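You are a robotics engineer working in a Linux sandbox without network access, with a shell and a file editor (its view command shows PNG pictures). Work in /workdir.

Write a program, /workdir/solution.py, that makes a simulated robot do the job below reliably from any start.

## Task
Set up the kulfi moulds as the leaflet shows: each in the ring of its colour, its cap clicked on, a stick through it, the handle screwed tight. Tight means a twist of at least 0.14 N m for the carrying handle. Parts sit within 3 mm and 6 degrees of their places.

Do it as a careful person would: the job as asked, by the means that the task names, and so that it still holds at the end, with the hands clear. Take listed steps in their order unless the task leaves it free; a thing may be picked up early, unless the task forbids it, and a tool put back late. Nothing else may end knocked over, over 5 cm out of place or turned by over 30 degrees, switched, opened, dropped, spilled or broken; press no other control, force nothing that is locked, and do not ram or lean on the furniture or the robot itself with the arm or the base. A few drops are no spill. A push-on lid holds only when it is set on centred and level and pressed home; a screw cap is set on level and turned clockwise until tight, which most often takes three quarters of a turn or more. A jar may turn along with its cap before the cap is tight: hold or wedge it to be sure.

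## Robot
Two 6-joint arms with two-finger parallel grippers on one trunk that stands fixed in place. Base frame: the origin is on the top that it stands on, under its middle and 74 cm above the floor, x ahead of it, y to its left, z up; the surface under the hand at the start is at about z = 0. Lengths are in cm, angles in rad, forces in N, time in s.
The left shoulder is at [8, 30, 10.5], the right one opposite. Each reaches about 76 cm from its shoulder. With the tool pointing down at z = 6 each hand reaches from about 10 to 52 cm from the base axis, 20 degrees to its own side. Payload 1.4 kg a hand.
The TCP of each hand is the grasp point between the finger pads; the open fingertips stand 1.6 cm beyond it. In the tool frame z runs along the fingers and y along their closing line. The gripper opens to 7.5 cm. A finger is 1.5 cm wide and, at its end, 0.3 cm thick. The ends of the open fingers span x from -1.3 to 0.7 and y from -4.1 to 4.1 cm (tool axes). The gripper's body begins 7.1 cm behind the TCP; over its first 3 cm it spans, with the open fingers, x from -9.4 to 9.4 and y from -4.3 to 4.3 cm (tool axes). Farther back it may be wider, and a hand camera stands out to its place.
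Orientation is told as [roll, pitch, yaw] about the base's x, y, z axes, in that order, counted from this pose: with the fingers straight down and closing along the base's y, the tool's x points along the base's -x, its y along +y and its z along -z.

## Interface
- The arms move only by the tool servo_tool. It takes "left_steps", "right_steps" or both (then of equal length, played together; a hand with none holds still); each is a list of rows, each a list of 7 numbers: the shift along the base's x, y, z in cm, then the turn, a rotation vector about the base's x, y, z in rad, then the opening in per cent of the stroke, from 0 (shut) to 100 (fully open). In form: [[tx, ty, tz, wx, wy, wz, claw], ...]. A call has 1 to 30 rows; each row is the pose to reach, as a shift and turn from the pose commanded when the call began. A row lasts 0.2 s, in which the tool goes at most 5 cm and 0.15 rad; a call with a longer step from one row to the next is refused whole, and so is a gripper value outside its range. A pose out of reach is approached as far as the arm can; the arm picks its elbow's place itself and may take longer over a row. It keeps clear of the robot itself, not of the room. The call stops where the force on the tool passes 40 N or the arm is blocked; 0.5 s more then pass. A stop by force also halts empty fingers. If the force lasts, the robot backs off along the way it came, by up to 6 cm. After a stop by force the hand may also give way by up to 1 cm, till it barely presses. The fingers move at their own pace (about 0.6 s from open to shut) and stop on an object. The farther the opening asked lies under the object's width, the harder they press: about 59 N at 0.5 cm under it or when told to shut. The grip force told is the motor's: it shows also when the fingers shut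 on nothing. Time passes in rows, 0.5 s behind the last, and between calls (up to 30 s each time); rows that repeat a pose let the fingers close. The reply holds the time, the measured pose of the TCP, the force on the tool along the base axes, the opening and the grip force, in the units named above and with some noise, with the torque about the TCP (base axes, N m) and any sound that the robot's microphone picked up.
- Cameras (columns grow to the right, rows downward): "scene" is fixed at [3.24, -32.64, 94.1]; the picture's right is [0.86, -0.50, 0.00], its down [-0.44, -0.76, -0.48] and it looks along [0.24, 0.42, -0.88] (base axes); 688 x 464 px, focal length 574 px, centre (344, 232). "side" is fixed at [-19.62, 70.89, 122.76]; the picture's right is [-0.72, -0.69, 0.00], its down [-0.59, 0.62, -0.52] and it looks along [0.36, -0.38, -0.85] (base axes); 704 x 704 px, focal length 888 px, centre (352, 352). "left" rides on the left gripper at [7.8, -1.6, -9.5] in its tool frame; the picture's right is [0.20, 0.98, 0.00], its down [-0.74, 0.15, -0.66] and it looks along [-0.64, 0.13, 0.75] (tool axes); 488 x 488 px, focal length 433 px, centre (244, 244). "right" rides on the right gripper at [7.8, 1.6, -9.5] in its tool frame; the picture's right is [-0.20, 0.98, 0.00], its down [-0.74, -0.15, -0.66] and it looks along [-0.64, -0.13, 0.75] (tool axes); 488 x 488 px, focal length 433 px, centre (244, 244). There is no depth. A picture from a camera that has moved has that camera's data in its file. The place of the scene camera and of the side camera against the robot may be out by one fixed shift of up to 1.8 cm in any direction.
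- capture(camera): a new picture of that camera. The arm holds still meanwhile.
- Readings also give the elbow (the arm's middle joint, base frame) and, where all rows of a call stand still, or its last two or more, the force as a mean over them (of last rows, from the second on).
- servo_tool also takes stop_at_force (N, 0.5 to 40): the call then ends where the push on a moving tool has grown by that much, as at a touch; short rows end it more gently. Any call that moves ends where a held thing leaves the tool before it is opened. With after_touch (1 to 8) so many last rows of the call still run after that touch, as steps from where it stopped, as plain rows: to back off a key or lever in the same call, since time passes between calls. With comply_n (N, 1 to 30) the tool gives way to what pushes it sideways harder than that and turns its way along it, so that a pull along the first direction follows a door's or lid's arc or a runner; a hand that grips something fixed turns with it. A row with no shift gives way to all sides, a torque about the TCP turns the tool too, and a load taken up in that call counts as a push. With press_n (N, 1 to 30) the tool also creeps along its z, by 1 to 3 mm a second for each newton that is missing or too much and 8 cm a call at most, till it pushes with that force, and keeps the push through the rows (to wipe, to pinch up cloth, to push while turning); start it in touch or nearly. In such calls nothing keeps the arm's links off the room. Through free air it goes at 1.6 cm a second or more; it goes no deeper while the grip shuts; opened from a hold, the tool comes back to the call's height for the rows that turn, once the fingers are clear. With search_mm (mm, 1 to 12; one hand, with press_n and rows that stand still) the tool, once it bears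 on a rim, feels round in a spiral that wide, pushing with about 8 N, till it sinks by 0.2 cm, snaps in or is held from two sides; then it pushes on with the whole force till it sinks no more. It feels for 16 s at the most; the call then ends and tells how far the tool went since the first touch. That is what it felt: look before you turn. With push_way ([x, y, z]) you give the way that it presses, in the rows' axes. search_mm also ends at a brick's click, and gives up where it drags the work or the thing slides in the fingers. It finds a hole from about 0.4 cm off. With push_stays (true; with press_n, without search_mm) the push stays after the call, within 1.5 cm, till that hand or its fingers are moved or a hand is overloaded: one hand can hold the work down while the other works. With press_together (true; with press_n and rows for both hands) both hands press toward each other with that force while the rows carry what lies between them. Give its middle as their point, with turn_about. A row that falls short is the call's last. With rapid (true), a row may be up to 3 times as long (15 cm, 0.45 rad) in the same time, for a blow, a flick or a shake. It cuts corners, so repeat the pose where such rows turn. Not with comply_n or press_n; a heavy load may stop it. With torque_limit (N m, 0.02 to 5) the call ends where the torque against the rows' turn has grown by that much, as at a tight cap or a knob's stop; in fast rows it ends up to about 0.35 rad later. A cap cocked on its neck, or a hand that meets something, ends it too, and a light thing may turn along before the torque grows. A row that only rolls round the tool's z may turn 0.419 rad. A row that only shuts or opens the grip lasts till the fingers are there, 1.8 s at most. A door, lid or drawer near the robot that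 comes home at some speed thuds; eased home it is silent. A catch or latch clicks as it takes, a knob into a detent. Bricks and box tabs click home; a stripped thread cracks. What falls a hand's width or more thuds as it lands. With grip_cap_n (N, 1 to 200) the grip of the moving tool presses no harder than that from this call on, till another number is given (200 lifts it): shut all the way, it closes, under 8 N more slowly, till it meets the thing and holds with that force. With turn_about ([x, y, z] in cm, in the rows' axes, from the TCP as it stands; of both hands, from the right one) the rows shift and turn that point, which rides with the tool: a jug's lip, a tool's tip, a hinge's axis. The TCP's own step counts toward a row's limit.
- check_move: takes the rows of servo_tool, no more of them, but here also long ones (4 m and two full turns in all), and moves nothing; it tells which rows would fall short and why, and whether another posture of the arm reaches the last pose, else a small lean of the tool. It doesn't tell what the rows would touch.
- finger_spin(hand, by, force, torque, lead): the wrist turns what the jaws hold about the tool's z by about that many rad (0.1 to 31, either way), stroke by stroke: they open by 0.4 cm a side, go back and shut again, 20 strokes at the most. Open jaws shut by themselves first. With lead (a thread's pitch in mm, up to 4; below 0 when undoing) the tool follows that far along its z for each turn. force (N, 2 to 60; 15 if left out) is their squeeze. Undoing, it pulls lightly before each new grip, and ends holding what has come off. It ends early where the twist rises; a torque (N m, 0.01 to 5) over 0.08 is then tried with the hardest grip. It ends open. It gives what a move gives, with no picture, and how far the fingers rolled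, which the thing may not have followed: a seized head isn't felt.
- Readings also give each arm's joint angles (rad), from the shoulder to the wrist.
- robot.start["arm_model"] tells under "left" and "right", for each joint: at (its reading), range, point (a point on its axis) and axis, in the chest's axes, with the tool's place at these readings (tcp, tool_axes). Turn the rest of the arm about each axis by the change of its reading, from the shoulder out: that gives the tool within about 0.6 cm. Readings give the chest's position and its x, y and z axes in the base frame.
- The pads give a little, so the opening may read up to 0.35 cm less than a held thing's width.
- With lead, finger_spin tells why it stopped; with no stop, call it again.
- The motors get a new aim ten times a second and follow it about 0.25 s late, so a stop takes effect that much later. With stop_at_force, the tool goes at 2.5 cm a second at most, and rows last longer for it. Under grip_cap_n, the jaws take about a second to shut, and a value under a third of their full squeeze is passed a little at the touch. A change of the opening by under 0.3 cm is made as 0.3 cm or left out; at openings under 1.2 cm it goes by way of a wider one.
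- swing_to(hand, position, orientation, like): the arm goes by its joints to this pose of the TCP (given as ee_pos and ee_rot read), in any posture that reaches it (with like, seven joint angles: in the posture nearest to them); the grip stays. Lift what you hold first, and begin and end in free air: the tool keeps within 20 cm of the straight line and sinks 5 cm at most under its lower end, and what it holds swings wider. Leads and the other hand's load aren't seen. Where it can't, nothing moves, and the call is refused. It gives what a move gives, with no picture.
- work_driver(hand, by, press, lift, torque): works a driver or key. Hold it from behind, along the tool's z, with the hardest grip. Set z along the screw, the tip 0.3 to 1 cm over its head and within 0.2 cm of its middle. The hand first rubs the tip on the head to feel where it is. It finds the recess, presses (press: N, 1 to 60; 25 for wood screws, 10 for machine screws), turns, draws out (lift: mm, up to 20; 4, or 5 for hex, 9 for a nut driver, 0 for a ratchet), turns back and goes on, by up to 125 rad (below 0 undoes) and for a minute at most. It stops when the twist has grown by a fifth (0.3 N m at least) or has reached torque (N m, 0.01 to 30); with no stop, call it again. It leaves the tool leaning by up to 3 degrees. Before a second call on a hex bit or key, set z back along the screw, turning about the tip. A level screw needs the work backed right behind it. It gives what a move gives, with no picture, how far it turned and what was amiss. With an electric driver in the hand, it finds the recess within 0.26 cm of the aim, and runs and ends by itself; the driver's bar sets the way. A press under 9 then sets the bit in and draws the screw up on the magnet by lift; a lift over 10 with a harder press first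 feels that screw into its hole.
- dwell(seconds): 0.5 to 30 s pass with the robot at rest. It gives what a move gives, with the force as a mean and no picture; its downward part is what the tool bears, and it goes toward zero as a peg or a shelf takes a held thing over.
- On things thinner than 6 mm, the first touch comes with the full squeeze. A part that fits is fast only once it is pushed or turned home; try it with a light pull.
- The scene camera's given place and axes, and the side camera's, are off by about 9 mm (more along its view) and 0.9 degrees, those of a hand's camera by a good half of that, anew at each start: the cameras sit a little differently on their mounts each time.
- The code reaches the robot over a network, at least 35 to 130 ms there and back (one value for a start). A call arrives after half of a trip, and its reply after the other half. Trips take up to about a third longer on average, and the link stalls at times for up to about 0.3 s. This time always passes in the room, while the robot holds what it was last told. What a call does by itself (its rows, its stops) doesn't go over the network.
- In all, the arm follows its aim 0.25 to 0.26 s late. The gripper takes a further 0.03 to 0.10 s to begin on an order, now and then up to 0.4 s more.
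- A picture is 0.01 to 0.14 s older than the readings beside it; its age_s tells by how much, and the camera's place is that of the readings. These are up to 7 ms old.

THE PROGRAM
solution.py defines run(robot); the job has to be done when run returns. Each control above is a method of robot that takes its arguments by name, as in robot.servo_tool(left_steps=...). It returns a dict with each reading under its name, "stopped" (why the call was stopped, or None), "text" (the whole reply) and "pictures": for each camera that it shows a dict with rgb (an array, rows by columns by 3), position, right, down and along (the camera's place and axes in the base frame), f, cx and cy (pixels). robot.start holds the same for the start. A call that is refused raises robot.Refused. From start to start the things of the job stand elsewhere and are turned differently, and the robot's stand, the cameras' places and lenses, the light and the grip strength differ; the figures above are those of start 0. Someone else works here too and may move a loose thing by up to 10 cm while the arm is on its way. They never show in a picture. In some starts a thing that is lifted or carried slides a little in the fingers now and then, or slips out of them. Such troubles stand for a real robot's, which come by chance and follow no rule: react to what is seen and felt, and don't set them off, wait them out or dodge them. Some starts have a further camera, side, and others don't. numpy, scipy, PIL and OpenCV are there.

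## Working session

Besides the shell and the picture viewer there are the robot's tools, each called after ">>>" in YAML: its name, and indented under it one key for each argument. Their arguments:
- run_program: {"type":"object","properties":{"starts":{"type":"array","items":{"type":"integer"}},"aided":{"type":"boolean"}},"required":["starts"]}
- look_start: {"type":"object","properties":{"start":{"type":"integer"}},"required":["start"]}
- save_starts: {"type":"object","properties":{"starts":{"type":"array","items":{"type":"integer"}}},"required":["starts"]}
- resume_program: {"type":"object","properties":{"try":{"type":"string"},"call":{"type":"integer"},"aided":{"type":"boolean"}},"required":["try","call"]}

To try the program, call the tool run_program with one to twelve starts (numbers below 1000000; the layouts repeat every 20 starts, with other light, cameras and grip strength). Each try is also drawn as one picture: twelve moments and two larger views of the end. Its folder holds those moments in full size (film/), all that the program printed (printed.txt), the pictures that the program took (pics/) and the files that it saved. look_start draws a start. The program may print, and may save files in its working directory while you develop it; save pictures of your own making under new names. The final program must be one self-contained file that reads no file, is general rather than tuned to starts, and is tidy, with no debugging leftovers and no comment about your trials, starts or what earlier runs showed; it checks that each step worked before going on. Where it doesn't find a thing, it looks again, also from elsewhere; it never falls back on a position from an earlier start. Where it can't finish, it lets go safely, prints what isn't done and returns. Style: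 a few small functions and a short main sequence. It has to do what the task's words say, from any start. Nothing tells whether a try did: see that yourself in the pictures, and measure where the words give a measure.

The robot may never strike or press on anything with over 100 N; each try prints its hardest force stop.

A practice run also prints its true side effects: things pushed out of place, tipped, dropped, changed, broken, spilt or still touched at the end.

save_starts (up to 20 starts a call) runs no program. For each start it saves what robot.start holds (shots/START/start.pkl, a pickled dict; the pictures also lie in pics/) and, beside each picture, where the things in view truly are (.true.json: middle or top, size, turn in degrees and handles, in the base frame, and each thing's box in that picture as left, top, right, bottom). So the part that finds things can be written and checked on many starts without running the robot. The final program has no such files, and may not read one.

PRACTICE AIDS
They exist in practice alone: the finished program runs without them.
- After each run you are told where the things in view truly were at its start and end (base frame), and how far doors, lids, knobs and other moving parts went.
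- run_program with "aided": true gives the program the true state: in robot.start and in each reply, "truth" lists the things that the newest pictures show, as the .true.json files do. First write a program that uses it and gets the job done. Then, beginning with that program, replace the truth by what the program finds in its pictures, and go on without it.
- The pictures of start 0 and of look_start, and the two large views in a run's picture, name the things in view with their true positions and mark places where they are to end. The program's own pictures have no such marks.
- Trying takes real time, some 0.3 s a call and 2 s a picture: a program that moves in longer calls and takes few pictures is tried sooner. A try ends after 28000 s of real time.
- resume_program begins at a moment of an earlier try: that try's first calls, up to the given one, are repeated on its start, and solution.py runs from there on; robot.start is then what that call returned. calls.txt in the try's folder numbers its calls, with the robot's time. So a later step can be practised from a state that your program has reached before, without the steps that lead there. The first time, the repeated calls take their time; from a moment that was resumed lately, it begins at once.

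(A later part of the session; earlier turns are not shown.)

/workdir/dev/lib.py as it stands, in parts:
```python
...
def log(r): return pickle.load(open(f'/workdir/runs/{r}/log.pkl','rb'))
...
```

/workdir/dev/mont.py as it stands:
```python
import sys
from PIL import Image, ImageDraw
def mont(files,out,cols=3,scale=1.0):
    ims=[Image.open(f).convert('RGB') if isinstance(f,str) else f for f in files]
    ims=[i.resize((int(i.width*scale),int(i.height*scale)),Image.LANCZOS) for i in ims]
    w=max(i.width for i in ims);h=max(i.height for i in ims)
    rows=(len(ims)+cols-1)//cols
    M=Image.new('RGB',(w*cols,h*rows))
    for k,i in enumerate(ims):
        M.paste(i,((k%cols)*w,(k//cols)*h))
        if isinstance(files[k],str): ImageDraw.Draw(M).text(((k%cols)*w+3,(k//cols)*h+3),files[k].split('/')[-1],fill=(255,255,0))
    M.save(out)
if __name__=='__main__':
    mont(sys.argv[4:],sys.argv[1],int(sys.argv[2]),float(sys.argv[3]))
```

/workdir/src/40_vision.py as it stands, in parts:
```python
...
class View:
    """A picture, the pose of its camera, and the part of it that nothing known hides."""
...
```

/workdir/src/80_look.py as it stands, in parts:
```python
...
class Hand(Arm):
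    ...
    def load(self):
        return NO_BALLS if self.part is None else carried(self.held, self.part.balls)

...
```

```bash
cd /workdir && cat src/80_look.py dev/xq.py dev/w1.py dev/lib.py dev/fake.py
```

```text
# ---------------------------------------------------------------- looking round

# Until the table has been looked at, the arms keep above all that may stand on it and in front of where the leaflet may lean.
UNSEEN = [Solid(shift([30, 0, 0]), (200, 200, 15)), Solid(shift([38, 0, 0]) @ turn(1, LEAFLET_LEAN) @ shift([30, 0, 0]), (30, 200, 200))]
RANDOM = np.random.default_rng(0)


class Hand(Arm):
    """An arm with its camera, the postures that it looks from, and what it holds (held is that part's pose in the tool frame)."""

    def __init__(self, robot, side):
        super().__init__(robot, side)
        self.camera, self.part, self.held = HandCamera(self), None, None
        self.parking = np.array([1.3 if side == "left" else -1.3, -0.6, 1.5, 1.1, 0, 0])
        postures = RANDOM.uniform([-1.9, -1.1, 0.5, -0.3, -1.3, -1.9], [1.9, 1.2, 2.6, 1.45, 1.3, 1.9], (14000, 6))
        self.lookouts = postures[Room(self, UNSEEN + POLE).gaps(postures, FULL_OPENING).min(-1) > 3.5]

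    @property
    def load(self):
        return NO_BALLS if self.part is None else carried(self.held, self.part.balls)

    def sight(self, points):
        """How well each point is seen from each lookout, from 0 to 1, and where the camera is there."""
        cameras = self.forward(self.lookouts) @ self.camera.mount
        local = apply(inv(cameras), points)
        distance, (across, down) = np.linalg.norm(local, axis=-1), np.moveaxis(local[..., :2] / np.maximum(local[..., 2:], 1), -1, 0)
        open_view = (abs(across) < 0.5) & (down > -0.5) & ((down < -0.14) | ((abs(across) < 0.23) & (down < 0.45)))
        steep = (pos(cameras)[:, 2:] - points[:, 2]) / distance
        return open_view * ((steep - 0.4) / 0.4).clip(0, 1) * ((72 - distance) / 27).clip(0, 1), pos(cameras)


class Watcher:
    """The two hands and the fixed cameras, and the scene as they have seen it."""

    def __init__(self, robot):
        self.robot, self.scene = robot, Scene()
        self.hands = [Hand(robot, "left"), Hand(robot, "right")]
        self.corrections = {name: np.eye(4) for name in ("scene", "side") if name in robot.start["pictures"]}

    def other(self, hand):
        return self.hands[hand is self.hands[0]]

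    def room(self, hand, *but):
        """What a hand has to keep clear of once the other is parked."""
        known = UNSEEN + POLE if self.scene.spots is None else self.scene.solids(*but)
        return Room(hand, known + arm_solids(self.other(hand), self.other(hand).parking))

    def travel(self, hand, q):
        """Takes a hand through free air to joint angles q."""
        for arm, goal in ((self.other(hand), self.other(hand).parking), (hand, q)):
            if abs(arm.q - goal).max() > (0.15 if goal is arm.parking else 0.01):
                if not arm.swing(self.room(arm, arm.part).route(goal, arm.load, arm.lookouts)):
                    raise Failed(f"the {arm.side} arm was stopped on its way")

    def look(self, hand, picture=None):
        picture = picture or self.robot.capture(camera=hand.side)["pictures"][hand.side]
        view = hand.camera.view(picture, hand.width)
        robot = POLE + arm_solids(hand, view.q)[:3] + arm_solids(self.other(hand), self.other(hand).q)
        return view.without([solid.corners for solid in robot])

    def look_from(self, hand, q):
        self.travel(hand, q)
        return self.look(hand)

    def fixed_views(self):
        """Views from the fixed cameras, with the hands out of the way."""
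        self.travel(self.hands[0], self.hands[0].parking)
        robot, views = POLE + [solid for hand in self.hands for solid in arm_solids(hand, hand.q)], {}
        for name, correction in self.corrections.items():
            picture = self.robot.capture(camera=name)["pictures"][name]
            views[name] = View(picture, correction @ camera_pose(picture)).without([solid.corners for solid in robot])
            views[name].grey = table_grey(views[name])
        return views

    def scan(self, points, need, most):
        """Yields views of some points, up to so many a hand, each time from the lookout that shows most of what is still needed."""
        nearest = np.argmin([np.linalg.norm(points - pos(hand.base), axis=1) for hand in self.hands], 0)
        for hand in sorted(self.hands, key=lambda hand: abs(hand.q - hand.parking).max() < 0.15):
            sight, eyes = hand.sight(points)
            own, fresh = need * (nearest == self.hands.index(hand)), RANDOM.uniform(0.7, 1, len(eyes))
            enough = 0.015 * (need**2).sum()
            for _ in range(most):
                gains = (np.minimum(sight, own) * own).sum(1) * fresh
                if gains.max() <= enough:
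                    break
                best = (gains / (6 + abs(hand.lookouts - hand.q).sum(1))).argmax()
                view = self.look_from(hand, hand.lookouts[best])
                own = (own - sight[best] * sample(view.free, view.pixels(points)).clip(0.3)).clip(0)
                fresh *= (np.linalg.norm(eyes - eyes[best], axis=1) / 12).clip(0, 1)
                yield view

    def spot_stand(self, view, low=(0, -50), high=(60, 50)):
        """The stand's fit in a view, or None."""
        guess, score = Overhead([view], low, high).stand(self.scene.tops)
        fit = fit_stand(view, guess) if score > 1.3 else None
        return fit if fit and fit.support > 0.7 and fit.seen > 120 else None

    def locate_stand(self):
        """Finds the stand roughly, with a fixed camera or else with the hands'."""
        points = grid(np.arange(20, 48, 4.0), np.arange(-36, 37, 4.0), [5])
        for views in (self.fixed_views().values(), self.scan(points, np.full(len(points), 2.0), 8)):
            for fit in filter(None, map(self.spot_stand, views)):
                return self.scene.move_stand(fit.pose)
        raise Failed("the stand is nowhere to be seen")

    def sight_stand(self, hand):
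        """Looks at the stand in postures that differ as much as they can."""
        sight, variety, sightings = hand.sight(apply(self.scene.stand, 1.3 * RING_PLACES + 5 * UP))[0].mean(1), 2.5, []
        for _ in range(10):
            q = hand.lookouts[(sight**1.5 * variety * RANDOM.uniform(0.8, 1, len(sight))).argmax()]
            variety = np.minimum(variety, np.linalg.norm((hand.lookouts - q) * [1, 1, 1, 1.5, 1.5, 1], axis=1))
            view = self.look_from(hand, q)
            sightings.append((view, self.spot_stand(view, pos(self.scene.stand) - 22, pos(self.scene.stand) + 22)))
            if sum(fit is not None for _, fit in sightings) == 6:
                break
        return [(view, fit) for view, fit in sightings if fit]

    def calibrate(self, hand, anchored):
        """Calibrates a hand on the stand, which keeps its known place if anchored and not moved. Returns the views taken."""
        for _ in range(3):
            sightings = self.sight_stand(hand)
            if len(sightings) >= 4:
                stand, misfits = hand.camera.calibrate(sightings, level(sightings[-1][1].pose), 6)
                if anchored and np.linalg.norm(difference(stand, self.scene.stand) * [1, 1, 1, 0, 0, 30]) < 1.5:
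                    stand, misfits = hand.camera.calibrate(sightings, self.scene.stand, 0.05)
                if np.sort(misfits)[-2] < 10 and misfits[-1] < 25:
                    self.scene.move_stand(stand)
                    return [self.look(hand, view.picture) for view, _ in sightings]
            self.locate_stand()
        raise Failed(f"the {hand.side} hand's camera can't be calibrated")

    def get_ready(self):
        """Raises the hands, calibrates all cameras on the stand and maps the table."""
        for hand in self.hands:
            frame = shift(pos(hand.pose)) @ turn(2, hand.q[0])
            hand.line(frame @ shift([-1, 0, 11]) @ turn(1, -27 * DEG) @ inv(frame) @ hand.pose, 2.5)
        self.locate_stand()
        first, second = sorted(self.hands, key=lambda hand: np.linalg.norm(pos(hand.base) - pos(self.scene.stand)))
        views = self.calibrate(first, False) + self.calibrate(second, True)
        views += self.scan(*self.unseen(views), 8)
        for name, view in self.fixed_views().items():
            fit = self.spot_stand(view)
            if fit:
                self.corrections[name] = self.scene.stand @ inv(fit.pose)
                view.pose = self.corrections[name] @ view.pose
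                views.append(view)
        self.scene.map_fixtures(self.overhead(views))
        self.find(self.scene.moulds + self.scene.caps, views)

    def overhead(self, views):
        y = pos(self.scene.stand)[1]
        return Overhead(views, (-4, y - 58), (68, y + 58))

    def unseen(self, views):
        """Points of the table where parts may lie, and how many more good looks each needs."""
        overhead = self.overhead(views)
        points = overhead.places[::6, ::6] + 3 * UP
        looks = overhead.map("table", 3)[::6, ::6, 1] if views else 0 * points[..., 0]
        robot = POLE + [solid for hand in self.hands for solid in arm_solids(hand, hand.q)[:2]]
        open_ground = np.min([solid.gap(points - 2.8 * UP) for solid in robot + self.scene.things(*self.scene.parts)], 0) > 1
        wanted = open_ground & (abs(points[..., 0] - 28) < 27) & (abs(points[..., 1] - pos(self.scene.stand)[1] - 3) < 46)
        return points[wanted], (1.5 - looks[wanted]).clip(0)

    def find(self, parts, views):
        """Finds parts in some views, and takes more views for those that are missing or doubtful."""
        for least in (0.58, 0.52, 0.46, 0.42):
            overhead, doubts = self.overhead(views), []
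            for part in sorted(parts, key=lambda part: part.shade == "white"):
                fit = self.scene.search(part, overhead, 6 if part.shade == "white" else 3) if views else None
                part.pose = fit.pose if fit and fit.merit > least else None
                doubts += [apply(fit.pose, part.shape.core)[1]] if fit and 0.25 < fit.merit <= least else []
            parts = [part for part in parts if part.pose is None]
            if not parts:
                return
            points, need = self.unseen(views)
            if len(doubts) < len(parts):
                views = views + list(self.scan(points, need + 0.3, 5))
            if doubts:
                views = views + list(self.scan(np.array(doubts), np.full(len(doubts), 1.8), 4))


# ---------------------------------------------------------------- development harness
import pickle,time,os,traceback,io,sys,types
np.set_printoptions(precision=2,suppress=True,linewidth=200)
PICS=[];CALLS=[];MARKS=[];VIEWS={};TRUTH={};EVENTS=[]
def ev(*a):
    t=' '.join(str(x) for x in a);EVENTS.append(f"c{len(CALLS)+C0[0]} p{len(PICS)-1} t{NOW[0]:.0f} {t}")
NOW=[0];C0=[0]
class Proxy:
    def __init__(s,r): s._r=r;s.start=r.start;s.Refused=r.Refused;s.last=r.start;s.truth(r.start)
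    def truth(s,o):
        for t in o.get('truth') or []:
            if 'stick' not in t['name']: TRUTH[t['name']]=dict(t,at=len(PICS))
        if o.get('truth'): TRUTH['sticks']=[t for t in o['truth'] if 'stick' in t['name']]
    def __getattr__(s,n):
        if n.startswith('__'): raise AttributeError(n)
        def f(**k):
            o=getattr(s._r,n)(**k);CALLS.append((n,k,{a:b for a,b in o.items() if a!='pictures'}));NOW[0]=o.get('time_s',NOW[0])
            if n=='capture':
                p=o['pictures'][k['camera']];p['n']=len(PICS);s.truth(o)
                PICS.append(dict(cam=k['camera'],pic={a:b for a,b in p.items() if a!='rgb'},read={a:b for a,b in s.last.items() if a not in('pictures','truth','text','arm_model')},truth=o.get('truth'),call=len(CALLS)+C0[0]))
            else:
                s.last=o
                extra=[l for l in o['text'].split('\n') if l and not l.startswith(('left_','right_','chest','time_s','left joints','right joints'))]
                if extra or o['stopped']: ev('##',o['stopped'],extra)
            return o
        return f
def keepview(v):
    n=v.picture.get('n')
    return None if n is None else dict(n=n,pose=v.pose.copy(),grey=v.grey,free=np.packbits(v.free>.5))
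_fit=Fit.__init__
def _logfit(s,shape,guess,views,*a,**k):
    _fit(s,shape,guess,views,*a,**k)
    if len(views)==1 and views[0].image.shape[2]==3 and 'n' in views[0].picture:
        v=views[0];name=[n for n,x in globals().items() if x is shape]
        MARKS.append(dict(view=keepview(v),shape=name[0] if name else '?',guess=guess,pose=s.pose,support=s.support,seen=s.seen,uv=v.pixels(apply(s.pose,shape.outline(pos(inv(s.pose)@v.pose))[0])).astype(np.float32)))
Fit.__init__=_logfit
def dumpstate(job):
    sc=job.scene;so=lambda L:[(x.pose,x.half,x.radius,x.least) for x in L]
    return dict(stand=sc.stand,boards=so(sc.boards),fixtures=so(sc.fixtures),clutter=so(sc.clutter),spots=sc.spots,parts=[dict(vars(p)) for p in sc.parts],corr=dict(job.corrections),
        hands=[dict(base=h.base,offset=h.offset,q=h.q,aim=h.aim,opening=h.opening,width=h.width,held=h.held,part=None if h.part is None else sc.parts.index(h.part),mount=h.camera.mount,told=h.camera.told,grey=h.camera.grey,lookouts=h.lookouts if not STATES else None) for h in job.hands],time=NOW[0],call=len(CALLS)+C0[0],npic=len(PICS))
STATES=[]
def checkpoint(job): STATES.append(dumpstate(job))
def save(): pickle.dump(dict(pics=PICS,calls=CALLS,marks=MARKS,states=STATES,views=VIEWS),open('log.pkl','wb'));open('events.txt','w').write('\n'.join(EVENTS)+'\n')
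def truename(p): return p.shade+{'Mould':' kulfi mould','Cap':' mould cap'}.get(type(p).__name__,'?')
def err(p):
    t=TRUTH.get(truename(p))
    if p.pose is None: return 'NONE'
    return '' if not t else f"e{(p.middle-t['centre']).round(2)} {np.arccos(min(1,p.pose[2,2]))/DEG:.0f}/{t['tilt']:.0f}"
def run(robot):
    robot=Proxy(robot);t0=time.process_time()
    try: work(robot)
    except Exception: ev(traceback.format_exc());print(traceback.format_exc()[-900:])
    finally: ev('cpu',round(time.process_time()-t0));save()
_map=Scene.map_fixtures
def _m(s,o): VIEWS['survey']=[keepview(v) for v in o.views];_map(s,o)
Scene.map_fixtures=_m
_search=Scene.search
def _s(s,p,o,*a):
    f=_search(s,p,o,*a);ev('search',p,len(o.views),f and round(f.merit,2),f and err(placed(p,f.pose)));return f
Scene.search=_s
_cal=HandCamera.calibrate
def _c(s,*a):
    r=_cal(s,*a);ev('cal',s.arm.side,pos(r[0]),r[1].round(1),TRUTH.get('kulfi stand',{}).get('centre'));return r
HandCamera.calibrate=_c
def work(robot):
    job=Watcher(robot);job.get_ready();checkpoint(job)
    for p in job.scene.moulds+job.scene.caps: ev(p,err(p))
    print(len(PICS),'pics',NOW[0],[str(p) for p in job.scene.parts if p.pose is None])
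import glob,pickle,sys,time,json
sys.path.insert(0,'/workdir/dev')
for f in sorted(glob.glob('/workdir/src/[1-8]*.py')): exec(compile(open(f).read(),f,'exec'),globals())
from PIL import Image
from mont import mont
np.set_printoptions(precision=2,suppress=True,linewidth=170)
STARTS=(0,1,3,5,7,9,12,14)
def log(r): return pickle.load(open(f'/workdir/runs/{r}/log.pkl','rb'))
def calls(r): return pickle.load(open(f'/workdir/runs/{r}/calls.pkl','rb'))
def start(s): return pickle.load(open(f'/workdir/shots/{s}/start.pkl','rb'))
def readpose(rd,side):
    p=shift(rd[side+'_ee_pos']);p[:3,:3]=Rotation.from_euler('xyz',rd[side+'_ee_rot']).as_matrix();return p@turn(1,np.pi)
def draw(v,items,k=2,crop=None,mask=False,size=None):
    im=v.rgb.copy()
    if mask: im[v.free<.5]=im[v.free<.5]//2+np.array([0,0,60],np.uint8)
    im=cv2.resize(im,None,fx=k,fy=k,interpolation=cv2.INTER_CUBIC);U=[]
    for it in items:
        shape,pose=it[:2];col=it[2] if len(it)>2 else (255,0,0)
        u=(v.pixels(apply(pose,shape.outline(pos(inv(pose)@v.pose))[0]))+.5)*k-.5;U.append(u)
        for p in u:
            if abs(p).max()<5000: cv2.circle(im,tuple(np.round(p).astype(int).tolist()),1 if k>1.5 else 0,col,-1)
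    im=Image.fromarray(im)
    if crop is not None:
        u=U[0];c=(u.max(0)+u.min(0))/2;r=np.ptp(u,axis=0).max()/2*crop;im=im.crop((c[0]-r,c[1]-r,c[0]+r,c[1]+r))
    if size: im=im.resize((size,size),Image.LANCZOS)
    return im
def label(im,t):
    from PIL import ImageDraw
    ImageDraw.Draw(im).text((3,3),t,fill=(255,255,0));return im
def alltruth(s):
    T={}
    for l in log(f'014_start{s}'):
        for t in l['truth'] or []: T[t['name']+(str(t['centre']) if 'stick' in t['name'] else '')]=t
    return T
def calviews(s):
    C=pickle.load(open('/workdir/dev/cal.pkl','rb'))[s];L=log(f'014_start{s}');V=[]
    for i,P in sorted(C['views'].items()):
        side=L[i]['cam']
        if side in C['cams']: v=handview(L[i],s)
        else: v=View(L[i]['pic'],P);v.grey=table_grey(v)
        v.cam,v.i=side,i;V.append(v)
    return V,C['S']
def handview(l,s=0):
    from fake import Fake
    side=l['cam'];key=(s,side);cache=globals().setdefault('_cams',{})
    if key not in cache:
        A=Arm(Fake(s),side);C=HandCamera(A);A.base,A.offset,C.mount=pickle.load(open('/workdir/dev/cal.pkl','rb'))[s]['cams'][side];cache[key]=C
    v=cache[key].view(l['pic'],l['read'].get(side+'_grip_width',7.5));v.tool=v.pose@inv(cache[key].mount);return v
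def shapefit(make,g,items,sig,rounds=(4,3,3,2,2,2),slack=np.array([.3,.3,.15,.03,.03,.03])):
    g=np.array(g,float);g0=g.copy();sig=np.array(sig,float);X=np.zeros((len(items),6));n=len(g)
    for reach in rounds:
        H=np.diag(sig**-2);b=-(g-g0)/sig**2;B=[];rs=[]
        sh=make(g)
        for (v,P0),x in zip(items,X):
            pose=nudged(P0,x);eye=pos(inv(pose)@v.pose);P,T=sh.outline(eye);W=apply(pose,P);off,st,seen,ac=v.edges(W,T@pose[:3,:3].T,reach);uv=v.pixels(W)
            J=[((v.pixels(apply(nudged(P0,x+1e-4*e),P))-uv)*ac).sum(1)/1e-4 for e in np.eye(6)]
            for e in np.eye(n):
                Q=make(g+1e-4*e).outline(eye)[0];Q=Q[np.linalg.norm(P[:,None]-Q,axis=2).argmin(1)];Q=np.where(np.linalg.norm(Q-P,axis=1,keepdims=True)<.002,Q,P)
                J.append(((v.pixels(apply(pose,Q))-uv)*ac).sum(1)/1e-4)
            J=np.array(J).T;w=st/(1+(off/(.35*reach))**2)**2/.25;h=J.T@(J*w[:,None]);r=J.T@(w*off);h[:6,:6]+=np.diag(slack**-2.);r[:6]-=x/slack**2;A=np.linalg.inv(h[:6,:6])
            H+=h[6:,6:]-h[6:,:6]@A@h[:6,6:];b+=r[6:]-h[6:,:6]@A@r[:6];B.append((A@r[:6],A@h[:6,6:]));rs.append((st*np.exp(-off**2/2)).sum()/max(seen.sum(),1))
        d=np.linalg.solve(H,b);g+=d;X+=[p-m@d for p,m in B]
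    print('g',g.round(3).tolist(),'sd',np.sqrt(np.diag(np.linalg.inv(H))).round(3).tolist(),'support',np.mean(rs).round(2),'mean x',X.mean(0),'sd',X.std(0))
    return g,[nudged(P0,x) for (v,P0),x in zip(items,X)]
def robotless(s):
    """calibrated survey views with the arms blanked"""
    from fake import Fake
    C=pickle.load(open('/workdir/dev/cal.pkl','rb'))[s];L=log(f'014_start{s}');V,S=calviews(s);R=Fake(s);out=[]
    for v in V:
        sol=list(POLE)
        for side in('left','right'):
            A=Arm(R,side);A.base,A.offset,_=C['cams'][side];A.note(L[v.i]['read']);sol+=arm_solids(A,A.q)[:3 if side==v.cam else 99]
        out.append(v.without([x.corners for x in sol]))
    return out,S
# kinematic stand-in for the robot: follows rows exactly, returns the start's pictures
import pickle,json,numpy as np,copy
from scipy.spatial.transform import Rotation as Rot
class Fake:
    class Refused(Exception): pass
    def __init__(s,n):
        s.start=pickle.load(open(f'/workdir/shots/{n}/start.pkl','rb'));s.o=dict(s.start);s.t=0;s.rows=0
        T={}
        for c in('scene','side','left','right'):
            j=json.load(open(f'/workdir/shots/{n}/pics/000_{c}.true.json'));j=j if isinstance(j,list) else j.get('things',j.get('truth'))
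            for t in j: T[t['name']+str(t['centre'])]=t
        s.start['truth']=list(T.values())
    def servo_tool(s,**k):
        for side in('left','right'):
            r=k.get(side+'_steps')
            if r:
                r=np.array(r);assert len(r)<=30;d=np.diff(np.vstack([np.zeros(7),r]),axis=0);assert np.linalg.norm(d[:,:3],axis=1).max()<=5
                W=Rot.from_rotvec(np.vstack([np.zeros(3),r[:,3:6]]));assert (W[1:]*W[:-1].inv()).magnitude().max()<=.15
                s.o[side+'_ee_pos']=np.array(s.o[side+'_ee_pos'])+r[-1,:3];s.o[side+'_ee_rot']=(W[-1]*Rot.from_euler('xyz',s.o[side+'_ee_rot'])).as_euler('xyz');s.t+=.55+.2*len(r)
        s.o.update(stopped=None,text='',time_s=s.t);return dict(s.o)
    def capture(s,camera): return {'pictures':{camera:s.start['pictures'][camera]}}
```

```bash
cd /workdir && for s in 28 31 38; do echo == $s; grep -a '##' runs/015_start$s/events.txt | cut -c1-600; done; cat runs/015_start22/events.txt | cut -c1-200; cat runs/015_start33/events.txt | cut -c1-170 | tail -32
```

```text
== 28
c38 p12 t114 ## None ['right hand out of reach, approached as far as the arm can: row 13 (row 13: the arm would meet the other arm; short by 0.6 cm and 0.035 rad)', 'the left forearm leant on something, up to 14 N']
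== 31
c38 p13 t114 ## None ['right hand out of reach, approached as far as the arm can: row 11 (row 11: the arm would meet the other arm; short by 1.4 cm and 0.035 rad)']
== 38
c37 p12 t104 ## None ['right hand out of reach, approached as far as the arm can: row 8 (row 8: the arm would meet the other arm; short by 0.7 cm and 0.035 rad)']
c20 p7 t48 cal left [33.11 10.99  0.  ] [4.  1.7 2.8 2.  2.3 4.3] [33.0, 11.0, 3.3]
c39 p14 t106 cal right [32.7 11.1  0. ] [2.5 2.  7.6 1.5 2.2 1.2] [33.0, 11.0, 3.3]
c39 p14 t106 cal right [33.1  10.99  0.  ] [2.4 2.  7.5 1.4 2.3 1.3] [33.0, 11.0, 3.3]
c57 p22 t151 search pink mould 20 0.68 e[ 0.14 -0.08 -0.01] 0/0
c57 p22 t151 search blue mould 20 0.64 e[ 31.   -69.71  -4.09] 89/0
c57 p22 t151 search orange mould 20 0.71 e[ 0.13 -0.2  -0.01] 0/0
c57 p22 t151 search yellow mould 20 0.62 e[ 0.05 -0.25 -0.01] 0/0
c57 p22 t151 search green mould 20 0.79 e[-0.07 -0.37 -0.1 ] 84/83
c57 p22 t151 search pink cap 20 0.72 e[ 0.09  0.03 -0.05] 0/0
c57 p22 t151 search blue cap 20 0.76 
c57 p22 t151 search orange cap 20 0.73 
c57 p22 t151 search yellow cap 20 0.63 e[ 0.08  0.08 -0.06] 0/0
c57 p22 t151 search green cap 20 0.78 e[0.12 0.06 0.1 ] 17/17
c57 p22 t151 search white mould 20 0.54 e[-0.05  0.02  0.  ] 0/0
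c57 p22 t151 search white cap 20 0.65 
c57 p22 t151 search white mould 20 0.54 e[-0.05  0.02  0.  ] 0/0
c57 p22 t151 pink mould e[ 0.14 -0.08 -0.01] 0/0
c57 p22 t151 blue mould e[ 31.   -69.71  -4.09] 89/0
c57 p22 t151 orange mould e[ 0.13 -0.2  -0.01] 0/0
c57 p22 t151 white mould e[-0.05  0.02  0.  ] 0/0
c57 p22 t151 yellow mould e[ 0.05 -0.25 -0.01] 0/0
c57 p22 t151 green mould e[-0.07 -0.37 -0.1 ] 84/83
c57 p22 t151 pink cap e[ 0.09  0.03 -0.05] 0/0
c57 p22 t151 blue cap 
c57 p22 t151 orange cap 
c57 p22 t151 white cap 
c57 p22 t151 yellow cap e[ 0.08  0.08 -0.06] 0/0
c57 p22 t151 green cap e[0.12 0.06 0.1 ] 17/17
c57 p22 t151 cpu 74
c19 p7 t41 cal left [27.86 21.09  0.  ] [3.7 2.  2.  2.1 2.8 2.8] [28.0, 21.0, 3.3]
c37 p13 t102 cal right [27.95 20.98  0.  ] [2.5 1.2 6.7 2.2 2.8 2.7] [28.0, 21.0, 3.3]
c37 p13 t102 cal right [27.86 21.09  0.  ] [2.4 1.2 6.7 2.3 2.7 2.7] [28.0, 21.0, 3.3]
c56 p21 t150 search pink mould 19 0.63 e[ 0.01  0.1  -0.  ] 0/0
c56 p21 t150 search blue mould 19 0.6 e[ 0.1   0.81 -0.18] 11/0
c56 p21 t150 search orange mould 19 0.7 e[ 0.02  0.28 -0.02] 0/0
c56 p21 t150 search yellow mould 19 0.71 e[ 0.24  0.26 -0.02] 0/0
c56 p21 t150 search green mould 19 0.63 e[ 0.17  0.26 -0.01] 0/0
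c56 p21 t150 search pink cap 19 0.74 e[ 0.03  0.12 -0.06] 0/0
c56 p21 t150 search blue cap 19 0.79 e[-0.15  0.15 -0.04] 0/0
c56 p21 t150 search orange cap 19 0.76 e[-0.03  0.05  0.1 ] 18/18
c56 p21 t150 search yellow cap 19 0.32 e[-0.05  0.09  0.03] 11/13
c56 p21 t150 search green cap 19 0.77 e[-0.05  0.2  -0.05] 0/0
c56 p21 t150 search white mould 19 0.64 e[-0.03 -0.07  0.01] 0/0
c56 p21 t150 search white cap 19 0.75 
c56 p21 t150 search yellow cap 19 0.32 e[-0.05  0.09  0.03] 11/13
c56 p21 t150 search yellow cap 19 0.32 e[-0.05  0.09  0.03] 11/13
c56 p21 t150 search yellow cap 19 0.32 e[-0.05  0.09  0.03] 11/13
c56 p21 t150 pink mould e[ 0.01  0.1  -0.  ] 0/0
c56 p21 t150 blue mould e[ 0.1   0.81 -0.18] 11/0
c56 p21 t150 orange mould e[ 0.02  0.28 -0.02] 0/0
c56 p21 t150 white mould e[-0.03 -0.07  0.01] 0/0
c56 p21 t150 yellow mould e[ 0.24  0.26 -0.02] 0/0
c56 p21 t150 green mould e[ 0.17  0.26 -0.01] 0/0
c56 p21 t150 pink cap e[ 0.03  0.12 -0.06] 0/0
c56 p21 t150 blue cap e[-0.15  0.15 -0.04] 0/0
c56 p21 t150 orange cap e[-0.03  0.05  0.1 ] 18/18
c56 p21 t150 white cap 
c56 p21 t150 yellow cap NONE
c56 p21 t150 green cap e[-0.05  0.2  -0.05] 0/0
c56 p21 t150 cpu 68
```

```bash
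cd /workdir && cat > dev/l2.py <<'EOF'
exec(open('/workdir/dev/lib.py').read())
def L(r): return pickle.load(open(f'/workdir/runs/{r}/log.pkl','rb'))
def pic(r,n):
    lg=L(r) if isinstance(r,str) else r
    return lg
def rgb(r,n):
    f=sorted(glob.glob(f'/workdir/runs/{r}/pics/*.png'));return f
EOF
ls runs/015_start28 runs/015_start28/pics | head -60; cat runs/015_start28/calls.txt | tail -8 | cut -c1-250; for s in 24 26 35 36; do echo == $s; grep -a -v search runs/015_start$s/events.txt | cut -c1-120 | cut -d' ' -f4-; done
```

```text
runs/015_start28:
calls.txt
events.txt
film
film.png
log.pkl
pics
printed.txt
solution.py

runs/015_start28/pics:
000_left.json
000_left.png
000_right.json
000_right.png
000_scene.json
000_scene.png
000_side.json
000_side.png
006_scene.json
006_scene.png
007_side.json
007_side.png
010_left.json
010_left.png
012_left.json
012_left.png
016_left.json
016_left.png
021_left.json
021_left.png
023_left.json
023_left.png
026_left.json
026_left.png
033_right.json
033_right.png
038_right.json
038_right.png
042_right.json
042_right.png
045_right.json
045_right.png
049_right.json
049_right.png
31 90.3 s capture
32 93.0 s servo_tool
33 93.0 s capture
34 99.7 s servo_tool
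35 103.5 s servo_tool
36 103.6 s capture
37 110.3 s servo_tool
38 113.6 s servo_tool
== 24
cal left [38.28 20.09  0.  ] [2.7 2.7 3.2 2.1 0.7 1.7] [38.5, 20.0, 3.3]
cal right [38.18 20.07  0.  ] [4.  1.7 3.8 3.  1.3 1.4] [38.5, 20.0, 3.3]
cal right [38.28 20.09  0.  ] [4.  1.7 3.8 3.  1.3 1.4] [38.5, 20.0, 3.3]
pink mould e[-0.14 -0.21 -0.02] 0/0
blue mould e[-0.43  0.02 -0.32] 18/0
orange mould e[-0.13 -0.01 -0.02] 0/0
white mould e[-0.19 -0.34 -0.01] 0/0
yellow mould e[-0.24 -0.2  -0.01] 0/0
green mould e[-0.29 -0.18 -0.11] 83/83
pink cap e[-0.1   0.12 -0.06] 0/0
blue cap 
orange cap 
white cap 
yellow cap e[ 0.    0.11 -0.06] 0/0
green cap e[-0.06 -0.06 -0.04] 0/0
cpu 72
== 26
cal left [32.8  10.83  0.  ] [1.5 1.4 1.  3.8 1.6 0.7] [33.0, 11.0, 3.3]
cal right [32.74 10.95  0.  ] [2.9 2.7 8.  1.4 2.1 1.9] [33.0, 11.0, 3.3]
cal right [32.81 10.83  0.  ] [3.  2.6 8.2 1.3 2.  1.9] [33.0, 11.0, 3.3]
pink mould e[-0.05 -0.21 -0.01] 0/0
blue mould e[-0.1  -0.17 -0.02] 0/0
orange mould e[ 0.33 -0.15 -0.14] 83/83
white mould e[ 0.06 -0.22 -0.15] 83/83
yellow mould e[ 0.3  -0.24 -0.07] 83/83
green mould e[-0.03  0.87 -0.25] 15/0
pink cap e[-0.32  0.15 -0.05] 0/0
blue cap e[-0.35 -0.05  0.21] 16/16
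orange cap 
white cap 
yellow cap e[-0.42  0.11  0.02] 12/12
green cap e[-0.28 -0.37  0.42] 12/12
cpu 65
== 35
cal left [27.93 16.18  0.  ] [1.7 0.6 1.4 1.7 1.9 1.6] [28.0, 16.0, 3.3]
cal right [27.66 16.01  0.  ] [7.1 1.6 1.  1.7 5.6 2.2] [28.0, 16.0, 3.3]
cal right [27.93 16.17  0.  ] [7.2 1.5 1.  1.7 5.7 2.2] [28.0, 16.0, 3.3]
pink mould e[-0.2   0.11 -0.  ] 0/0
blue mould e[-0.    0.17 -0.04] 0/0
orange mould e[ 0.15  0.2  -0.03] 0/0
white mould e[ 0.01 -0.06 -0.02] 0/0
yellow mould e[-0.22  0.14 -0.01] 0/0
green mould e[-0.13  0.02 -0.01] 0/0
pink cap e[-0.09  0.14 -0.36] 3/0
blue cap e[-0.21  0.29 -0.03] 0/0
orange cap 
white cap 
yellow cap e[-0.43  0.5  -0.02] 21/21
green cap e[-0.18  0.37 -0.05] 0/0
cpu 72
== 36
cal left [31.48 11.39  0.  ] [2.3 2.  1.3 1.7 1.9 2.4] [31.7, 11.4, 3.3]
cal right [31.93 11.36  0.  ] [1.6 0.7 3.3 8.5 0.4 2.5] [31.7, 11.4, 3.3]
cal right [31.49 11.39  0.  ] [1.6 0.7 3.3 8.5 0.4 2.6] [31.7, 11.4, 3.3]
pink mould e[ 0.19 -0.49  0.  ] 0/0
blue mould e[-0.16  0.8  -0.9 ] 0/0
orange mould e[ 0.27 -0.22 -0.  ] 0/0
white mould e[ 0.28 -0.24 -0.09] 82/83
yellow mould e[-0.08 -0.1   0.01] 0/0
green mould e[-0.02 -0.04 -0.01] 0/0
pink cap NONE
blue cap 
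orange cap 
white cap 
yellow cap e[-0.66  0.31  0.1 ] 17/18
green cap e[-0.43  0.06  0.11] 18/18
cpu 71
```

```bash
cd /workdir && cat > dev/l2.py <<'EOF'
exec(open('/workdir/dev/lib.py').read())
def L(r): return pickle.load(open(f'/workdir/runs/{r}/log.pkl','rb'))
def getview(r,kv,lg=None):
    lg=lg or L(r);p=lg['pics'][kv['n']]
    pic=dict(p['pic']);pic['rgb']=np.array(Image.open(picfile(r,lg,kv['n'])).convert('RGB'))
    v=View(pic,kv['pose'],kv['grey']);v.free=np.unpackbits(kv['free'])[:v.free.size].reshape(v.free.shape).astype(np.float32);v.cam=p['cam'];v.n=kv['n'];return v
def picfile(r,lg,n):
    f=[x for x in sorted(glob.glob(f'/workdir/runs/{r}/pics/*.png')) if not x.split('/')[-1].startswith('000_')]
    return f[n]
def fakejob(st,lg0=None):
    pass
EOF
cat > /tmp/a.py <<'EOF'
exec(open('/workdir/dev/l2.py').read())
for s in (28,31,38):
    lg=L(f'015_start{s}')
    for c in lg['calls'][-3:]:
        if c[0]=='servo_tool':
            o=c[2];print(s,[ (k,np.round(o[k],2).tolist()) for k in ('left_ee_pos','right_ee_pos','left_joint angles','right_joint angles','left_elbow','right_elbow')])
EOF
python3 /tmp/a.py; ls runs/015_start28/film
```

```text
28 [('left_ee_pos', [11.87, 51.59, 38.61]), ('right_ee_pos', [17.24, 11.14, 43.74]), ('left_joint angles', [-1.29, -0.61, 0.0, 1.49, 1.1, 1.59, -0.01]), ('right_joint angles', [1.39, -0.21, 0.0, 1.55, 0.24, 1.88, 0.35]), ('left_elbow', [2.41, 17.51, 32.2]), ('right_elbow', [5.39, -33.49, 36.31])]
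28 [('left_ee_pos', [11.92, 51.67, 38.54]), ('right_ee_pos', [14.65, 13.99, 34.25]), ('left_joint angles', [-1.29, -0.6, 0.0, 1.49, 1.1, 1.59, -0.01]), ('right_joint angles', [1.49, -0.23, 0.0, 1.93, 0.09, 2.12, 1.69]), ('left_elbow', [2.41, 17.6, 32.29]), ('right_elbow', [5.69, -33.91, 36.18])]
31 [('left_ee_pos', [11.75, 52.04, 38.31]), ('right_ee_pos', [20.25, -8.31, 27.86]), ('left_joint angles', [-1.33, -0.59, 0.0, 1.49, 1.1, 1.55, -0.01]), ('right_joint angles', [0.29, -0.22, 0.0, 1.93, 1.47, 0.46, 1.3]), ('left_elbow', [2.89, 17.71, 32.5]), ('right_elbow', [2.41, -31.1, 36.28])]
31 [('left_ee_pos', [11.75, 52.03, 38.32]), ('right_ee_pos', [7.78, 12.24, 27.61]), ('left_joint angles', [-1.33, -0.59, 0.0, 1.49, 1.1, 1.55, -0.01]), ('right_joint angles', [1.25, -0.1, 0.0, 1.8, 0.54, 1.07, 1.78]), ('left_elbow', [2.89, 17.71, 32.5]), ('right_elbow', [5.8, -30.5, 36.8])]
38 [('left_ee_pos', [12.07, 51.92, 38.37]), ('right_ee_pos', [27.03, -0.38, 38.96]), ('left_joint angles', [-1.29, -0.59, 0.0, 1.49, 1.1, 1.59, -0.0]), ('right_joint angles', [1.32, 0.18, 0.0, 0.83, 1.34, 2.52, 0.22]), ('left_elbow', [2.5, 17.81, 32.4]), ('right_elbow', [7.69, -23.51, 36.49])]
38 [('left_ee_pos', [12.06, 51.92, 38.37]), ('right_ee_pos', [15.41, 10.7, 35.4]), ('left_joint angles', [-1.29, -0.59, 0.0, 1.49, 1.1, 1.59, -0.0]), ('right_joint angles', [1.44, 0.25, 0.0, 0.77, 1.32, 2.04, 0.95]), ('left_elbow', [2.5, 17.81, 32.4]), ('right_elbow', [7.12, -21.51, 36.09])]
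00_0s.png
01_9s.png
02_19s.png
03_29s.png
04_44s.png
05_51s.png
06_66s.png
07_73s.png
08_85s.png
09_90s.png
10_110s.png
11_114s.png
```

View /workdir/runs/015_start28/film.png

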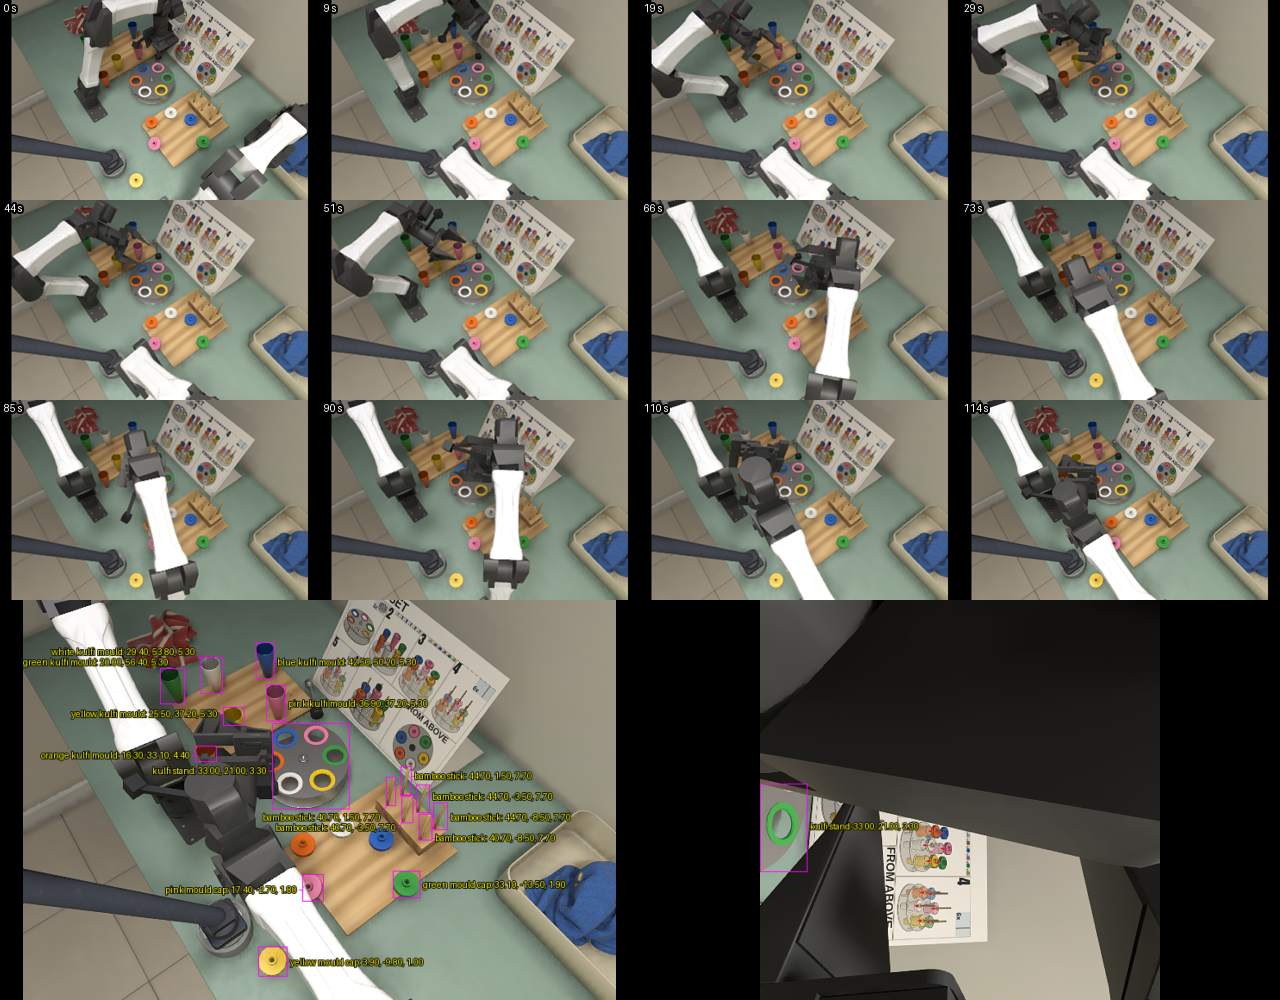

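```bash
cd /workdir && ls -lt dev | head -50 | awk '{print $6,$7,$8,$9}' | tr '\n' ';'; echo; cat dev/e4.py dev/e7.py dev/e8.py | cut -c1-260
```

```text
   ;Dec 26 09:18 l2.py;Dec 26 08:58 w1.py;Dec 26 08:58 xq.py;Dec 26 08:58 lib.py;Dec 26 08:56 r1.py;Dec 26 08:55 p1.py;Dec 26 08:52 g4.py;Dec 26 08:49 g3.py;Dec 26 08:47 g2.py;Dec 26 08:47 g1.py;Dec 26 08:38 h3.py;Dec 26 08:38 h2.py;Dec 26 08:37 h1.py;Dec 26 08:33 s1.py;Dec 26 08:32 col3.py;Dec 26 08:30 d2.py;Dec 26 08:29 d1.py;Dec 26 08:27 col2.py;Dec 26 08:27 col1.py;Dec 26 08:27 cal.pkl;Dec 26 08:26 k1.py;Dec 26 08:26 f6.py;Dec 26 08:26 f5.py;Dec 26 08:25 f4.py;Dec 26 08:23 c9b.py;Dec 26 08:23 c10.py;Dec 26 08:23 c9.py;Dec 26 08:22 c8.py;Dec 26 08:21 c7.py;Dec 26 08:21 c6.py;Dec 26 08:21 c3.py;Dec 26 08:20 c5.py;Dec 26 08:19 c4.py;Dec 26 08:18 c2.py;Dec 26 08:17 f3.py;Dec 26 08:10 e8.py;Dec 26 08:10 fake.py;Dec 26 08:09 cover.py;Dec 26 08:05 e7.py;Dec 26 07:59 e6.py;Dec 26 07:58 stiff.py;Dec 26 07:53 e4.py;Dec 26 07:51 e5.py;Dec 26 07:50 t3.py;Dec 26 07:47 xp.py;Dec 26 07:45 t2.py;Dec 26 07:44 dyn.py;Dec 26 07:42 t1.py;Dec 26 07:40 fing2.py;
def work(robot):
    L=Arm(robot,'left');L.offset=np.radians([-1.803,-1.236,1.414,-1.545,2.09,1.643])
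    L.line(P([37,29,19],0,20))
    seat={}
    for name,m,h,k,h2 in(('yellow',[29.4,38.2,0],10,4,-30),('pink',[42.9,55.9,0],35,0,-10)):
        m=np.array(m)
        L.line(P(pos(L.pose)*[1,1,0]+20*UP,h,30));L.opening=7.5;L.line(P(m+17*UP,h,25));L.line(P(m+12.5*UP,h,25),1.5);say(L,'above')
        m=np.array(find(robot,name+' kulfi')['centre'])*[1,1,0];L.settle(P(m+12.5*UP,h,25),within=.2)
        g=P(m+8.4*UP,h,25);L.line(g,.8);say(L,'down');L.settle(g,within=.15);say(L,'fine');find(robot,name+' kulfi')
        L.grip(0,15);L.line(P(m+19.5*UP,h,25));say(L,'up')
        L.line(P([33,23,19.5],h2,25))
        st=find(robot,'kulfi stand',('scene','side'))
        a=np.radians(30+60*k);ring=np.array([st['centre'][0]+7*np.cos(a),st['centre'][1]+7*np.sin(a),0])
        p=ring+13.8*UP;L.line(P(ring+19.5*UP,h2,25));L.line(P(p,h2,25),1.5);say(L,'hover');L.settle(P(p,h2,25))
        t=find(robot,name+' kulfi');p=pos(L.pose)+(ring-t['centre'])*[1,1,0];L.settle(P(p,h2,25));find(robot,name+' kulfi');say(L,'hover')
        p[2]=11;L.line(P(p,h2,25),.5);say(L,'half');find(robot,name+' kulfi')
        p[2]=8.6;L.line(P(p,h2,25),.7);say(L,'in');find(robot,name+' kulfi')
        L.grip(5.8);t=find(robot,name+' kulfi');seat[name]=np.array(t['centre']);p[2]=17;L.line(P(p,h2,25),1.5);find(robot,name+' kulfi')
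    c=np.array([21.7,-3.5,0])
    L.opening=7.2;L.line(P(c+16*UP,-60,10));L.line(P(c+6*UP,-60,10),2);find(robot,'pink mould cap')
    c=c+[-.3,.5,0]
    g=P(c+2.6*UP,-60,10);L.line(g,.8);say(L,'at cap');L.settle(g,within=.12);say(L,'at cap');find(robot,'pink mould cap')
    L.grip(0,25);L.line(P(c+15*UP,-60,10));p=seat['pink']*[1,1,0]+15*UP;L.line(P(p,-10,10));p[2]=12;L.line(P(p,-10,10),1);L.settle(P(p,-10,10))
    for i in range(2):
        t=find(robot,'pink mould cap');p=pos(L.pose)+(seat['pink']-t['centre'])*[1,1,0];L.settle(P(p,-10,10),within=.06);say(L,'over')
    t=find(robot,'pink mould cap')
    for i in range(8):
        p[2]-=.4;L.line(P(p,-10,10));say(L,'press');
        if i%2: find(robot,'pink mould cap')
def work(robot):
    L=Arm(robot,'left');L.offset=np.radians([-1.803,-1.236,1.414,-1.545,2.09,1.643]);L.opening=0
    L.aim=L.read+np.array([0,0,0,0,0,0])
    c=np.array([32.95,14,0]);g=c-.4*np.array([.866,-.5,0])
    L.send([L.aim+[0,0,.004,0,0,0]])
    for i in range(4):
        t=find(robot,'stick',near=c);L.settle(shift((g-t['centre'])*[1,1,0]+[0,0,17.8-t['centre'][2]])@L.pose,point=pos(inv(L.pose)@shift(t['centre'])),within=.06);say(L,'over')
    L.line(shift([0,0,-1.5])@L.pose,.3);say(L,'in');t=find(robot,'stick',near=c)
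    L.line(shift([0,0,-2])@L.pose,.5);say(L,'in');find(robot,'stick',near=c)
    L.grip(2.5);say(L,'open');find(robot,'stick',near=c);robot.dwell(seconds=1);find(robot,'stick',near=c)
    L.line(P([27,20,20],-30,10));find(robot,'stick',near=c)
def travel(A,B,q,room,stops):
    a=A.q;path=[]
    for b in route(room,A.q,q,A.opening,NO_BALLS,stops): path.append(joint_line(A.side,a,b));a=b
    A.follow(np.vstack(path),rest=1)
def work(robot):
    arms=[Arm(robot,'left'),Arm(robot,'right')]
    tr={t['name']:t for t in robot.start['truth']};s=np.array(tr['kulfi stand']['centre'])
    mounts=[inv(A.pose)@camera_pose(robot.start['pictures'][A.side]) for A in arms]
    for A in arms:
        f=shift(pos(A.pose))@turn(2,A.q[0]);A.line(f@shift([-1,0,11])@turn(1,-27*DEG)@inv(f)@A.pose,2.5)
    rng=np.random.default_rng(0);Q0=rng.uniform([-1.6,-1,.6,-.3,-1.3,-1.9],[1.6,1.2,2.6,1.45,1.3,1.9],(12000,6))
    park=lambda A:np.array([1.3*np.sign(SHOULDER[A.side][1]),-.6,1.5,1.1,0,0])
    X=np.stack(np.meshgrid(np.arange(5,54,3.),np.arange(s[1]-42,s[1]+49,3.),[2.]),-1).reshape(-1,3)
    ring=s*[1,1,0]+5*UP+pos(turn(2,np.arange(6)*60*DEG)@shift([8,0,0]))
    for A,B in(arms,arms[::-1]):
        room=Room(A,B,[],Leaflet(38),15);travel(A,B,park(A),room,Q0[:500])
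    snap(robot,'scene');
    if 'side' in robot.start['pictures']: snap(robot,'side')
    def quality(C,X):
        c=apply(inv(C),X);u=244+433*c[...,:2]/np.maximum(c[...,2:],1);d=np.linalg.norm(c,axis=-1)
        free=(u>25).all(-1)&(u[...,0]<463)&((u[...,1]<185)|((u[...,0]>140)&(u[...,0]<340)&(u[...,1]<440)))
        return free*np.clip(((pos(C)[:,None,2]-2)/d-.4)/.35,0,1)*np.clip((72-d)/27,0,1)
    need=np.full(len(X),2.)
    for k,(A,B) in enumerate((arms,arms[::-1])):
        room=Room(A,B,[],Leaflet(38),15);q=Q0[room.gap(Q0,7.5)>4.5];C=forward(A.side,q)@mounts[k]
        Q=quality(C,X)*(abs(X[:,1]-SHOULDER[A.side][1])<42);S=quality(C,ring).mean(1);picks=[];fresh=np.ones(len(q))
        for n in range(6):
            far=np.min([np.linalg.norm((q-q[i])*[1,1,1,1.5,1.5,1],axis=1) for i in picks]+[np.full(len(q),2.5)],0)
            i=(S**1.5*far).argmax();picks.append(i);need=np.maximum(need-.7*Q[i],0)
        for n in range(8):
            for i in picks: fresh*=np.minimum(np.linalg.norm(pos(C)-pos(C[i]),axis=1)/12,1)
            gain=(np.minimum(Q,need)*(1+need)).sum(1)*fresh;i=gain.argmax();fresh[:]=1
            if gain[i]<25: break
            picks.append(i);need=np.maximum(need-Q[i],0)
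        while picks:
            i=min(picks,key=lambda i:abs(q[i]-A.q).sum());picks.remove(i)
            travel(A,B,q[i],room,q);snap(robot,A.side,'stand' if S[i]>.5 else 'survey')
        travel(A,B,park(A),room,q)
    snap(robot,'scene');print(len(LOG),(need>1.3).mean().round(2))
```

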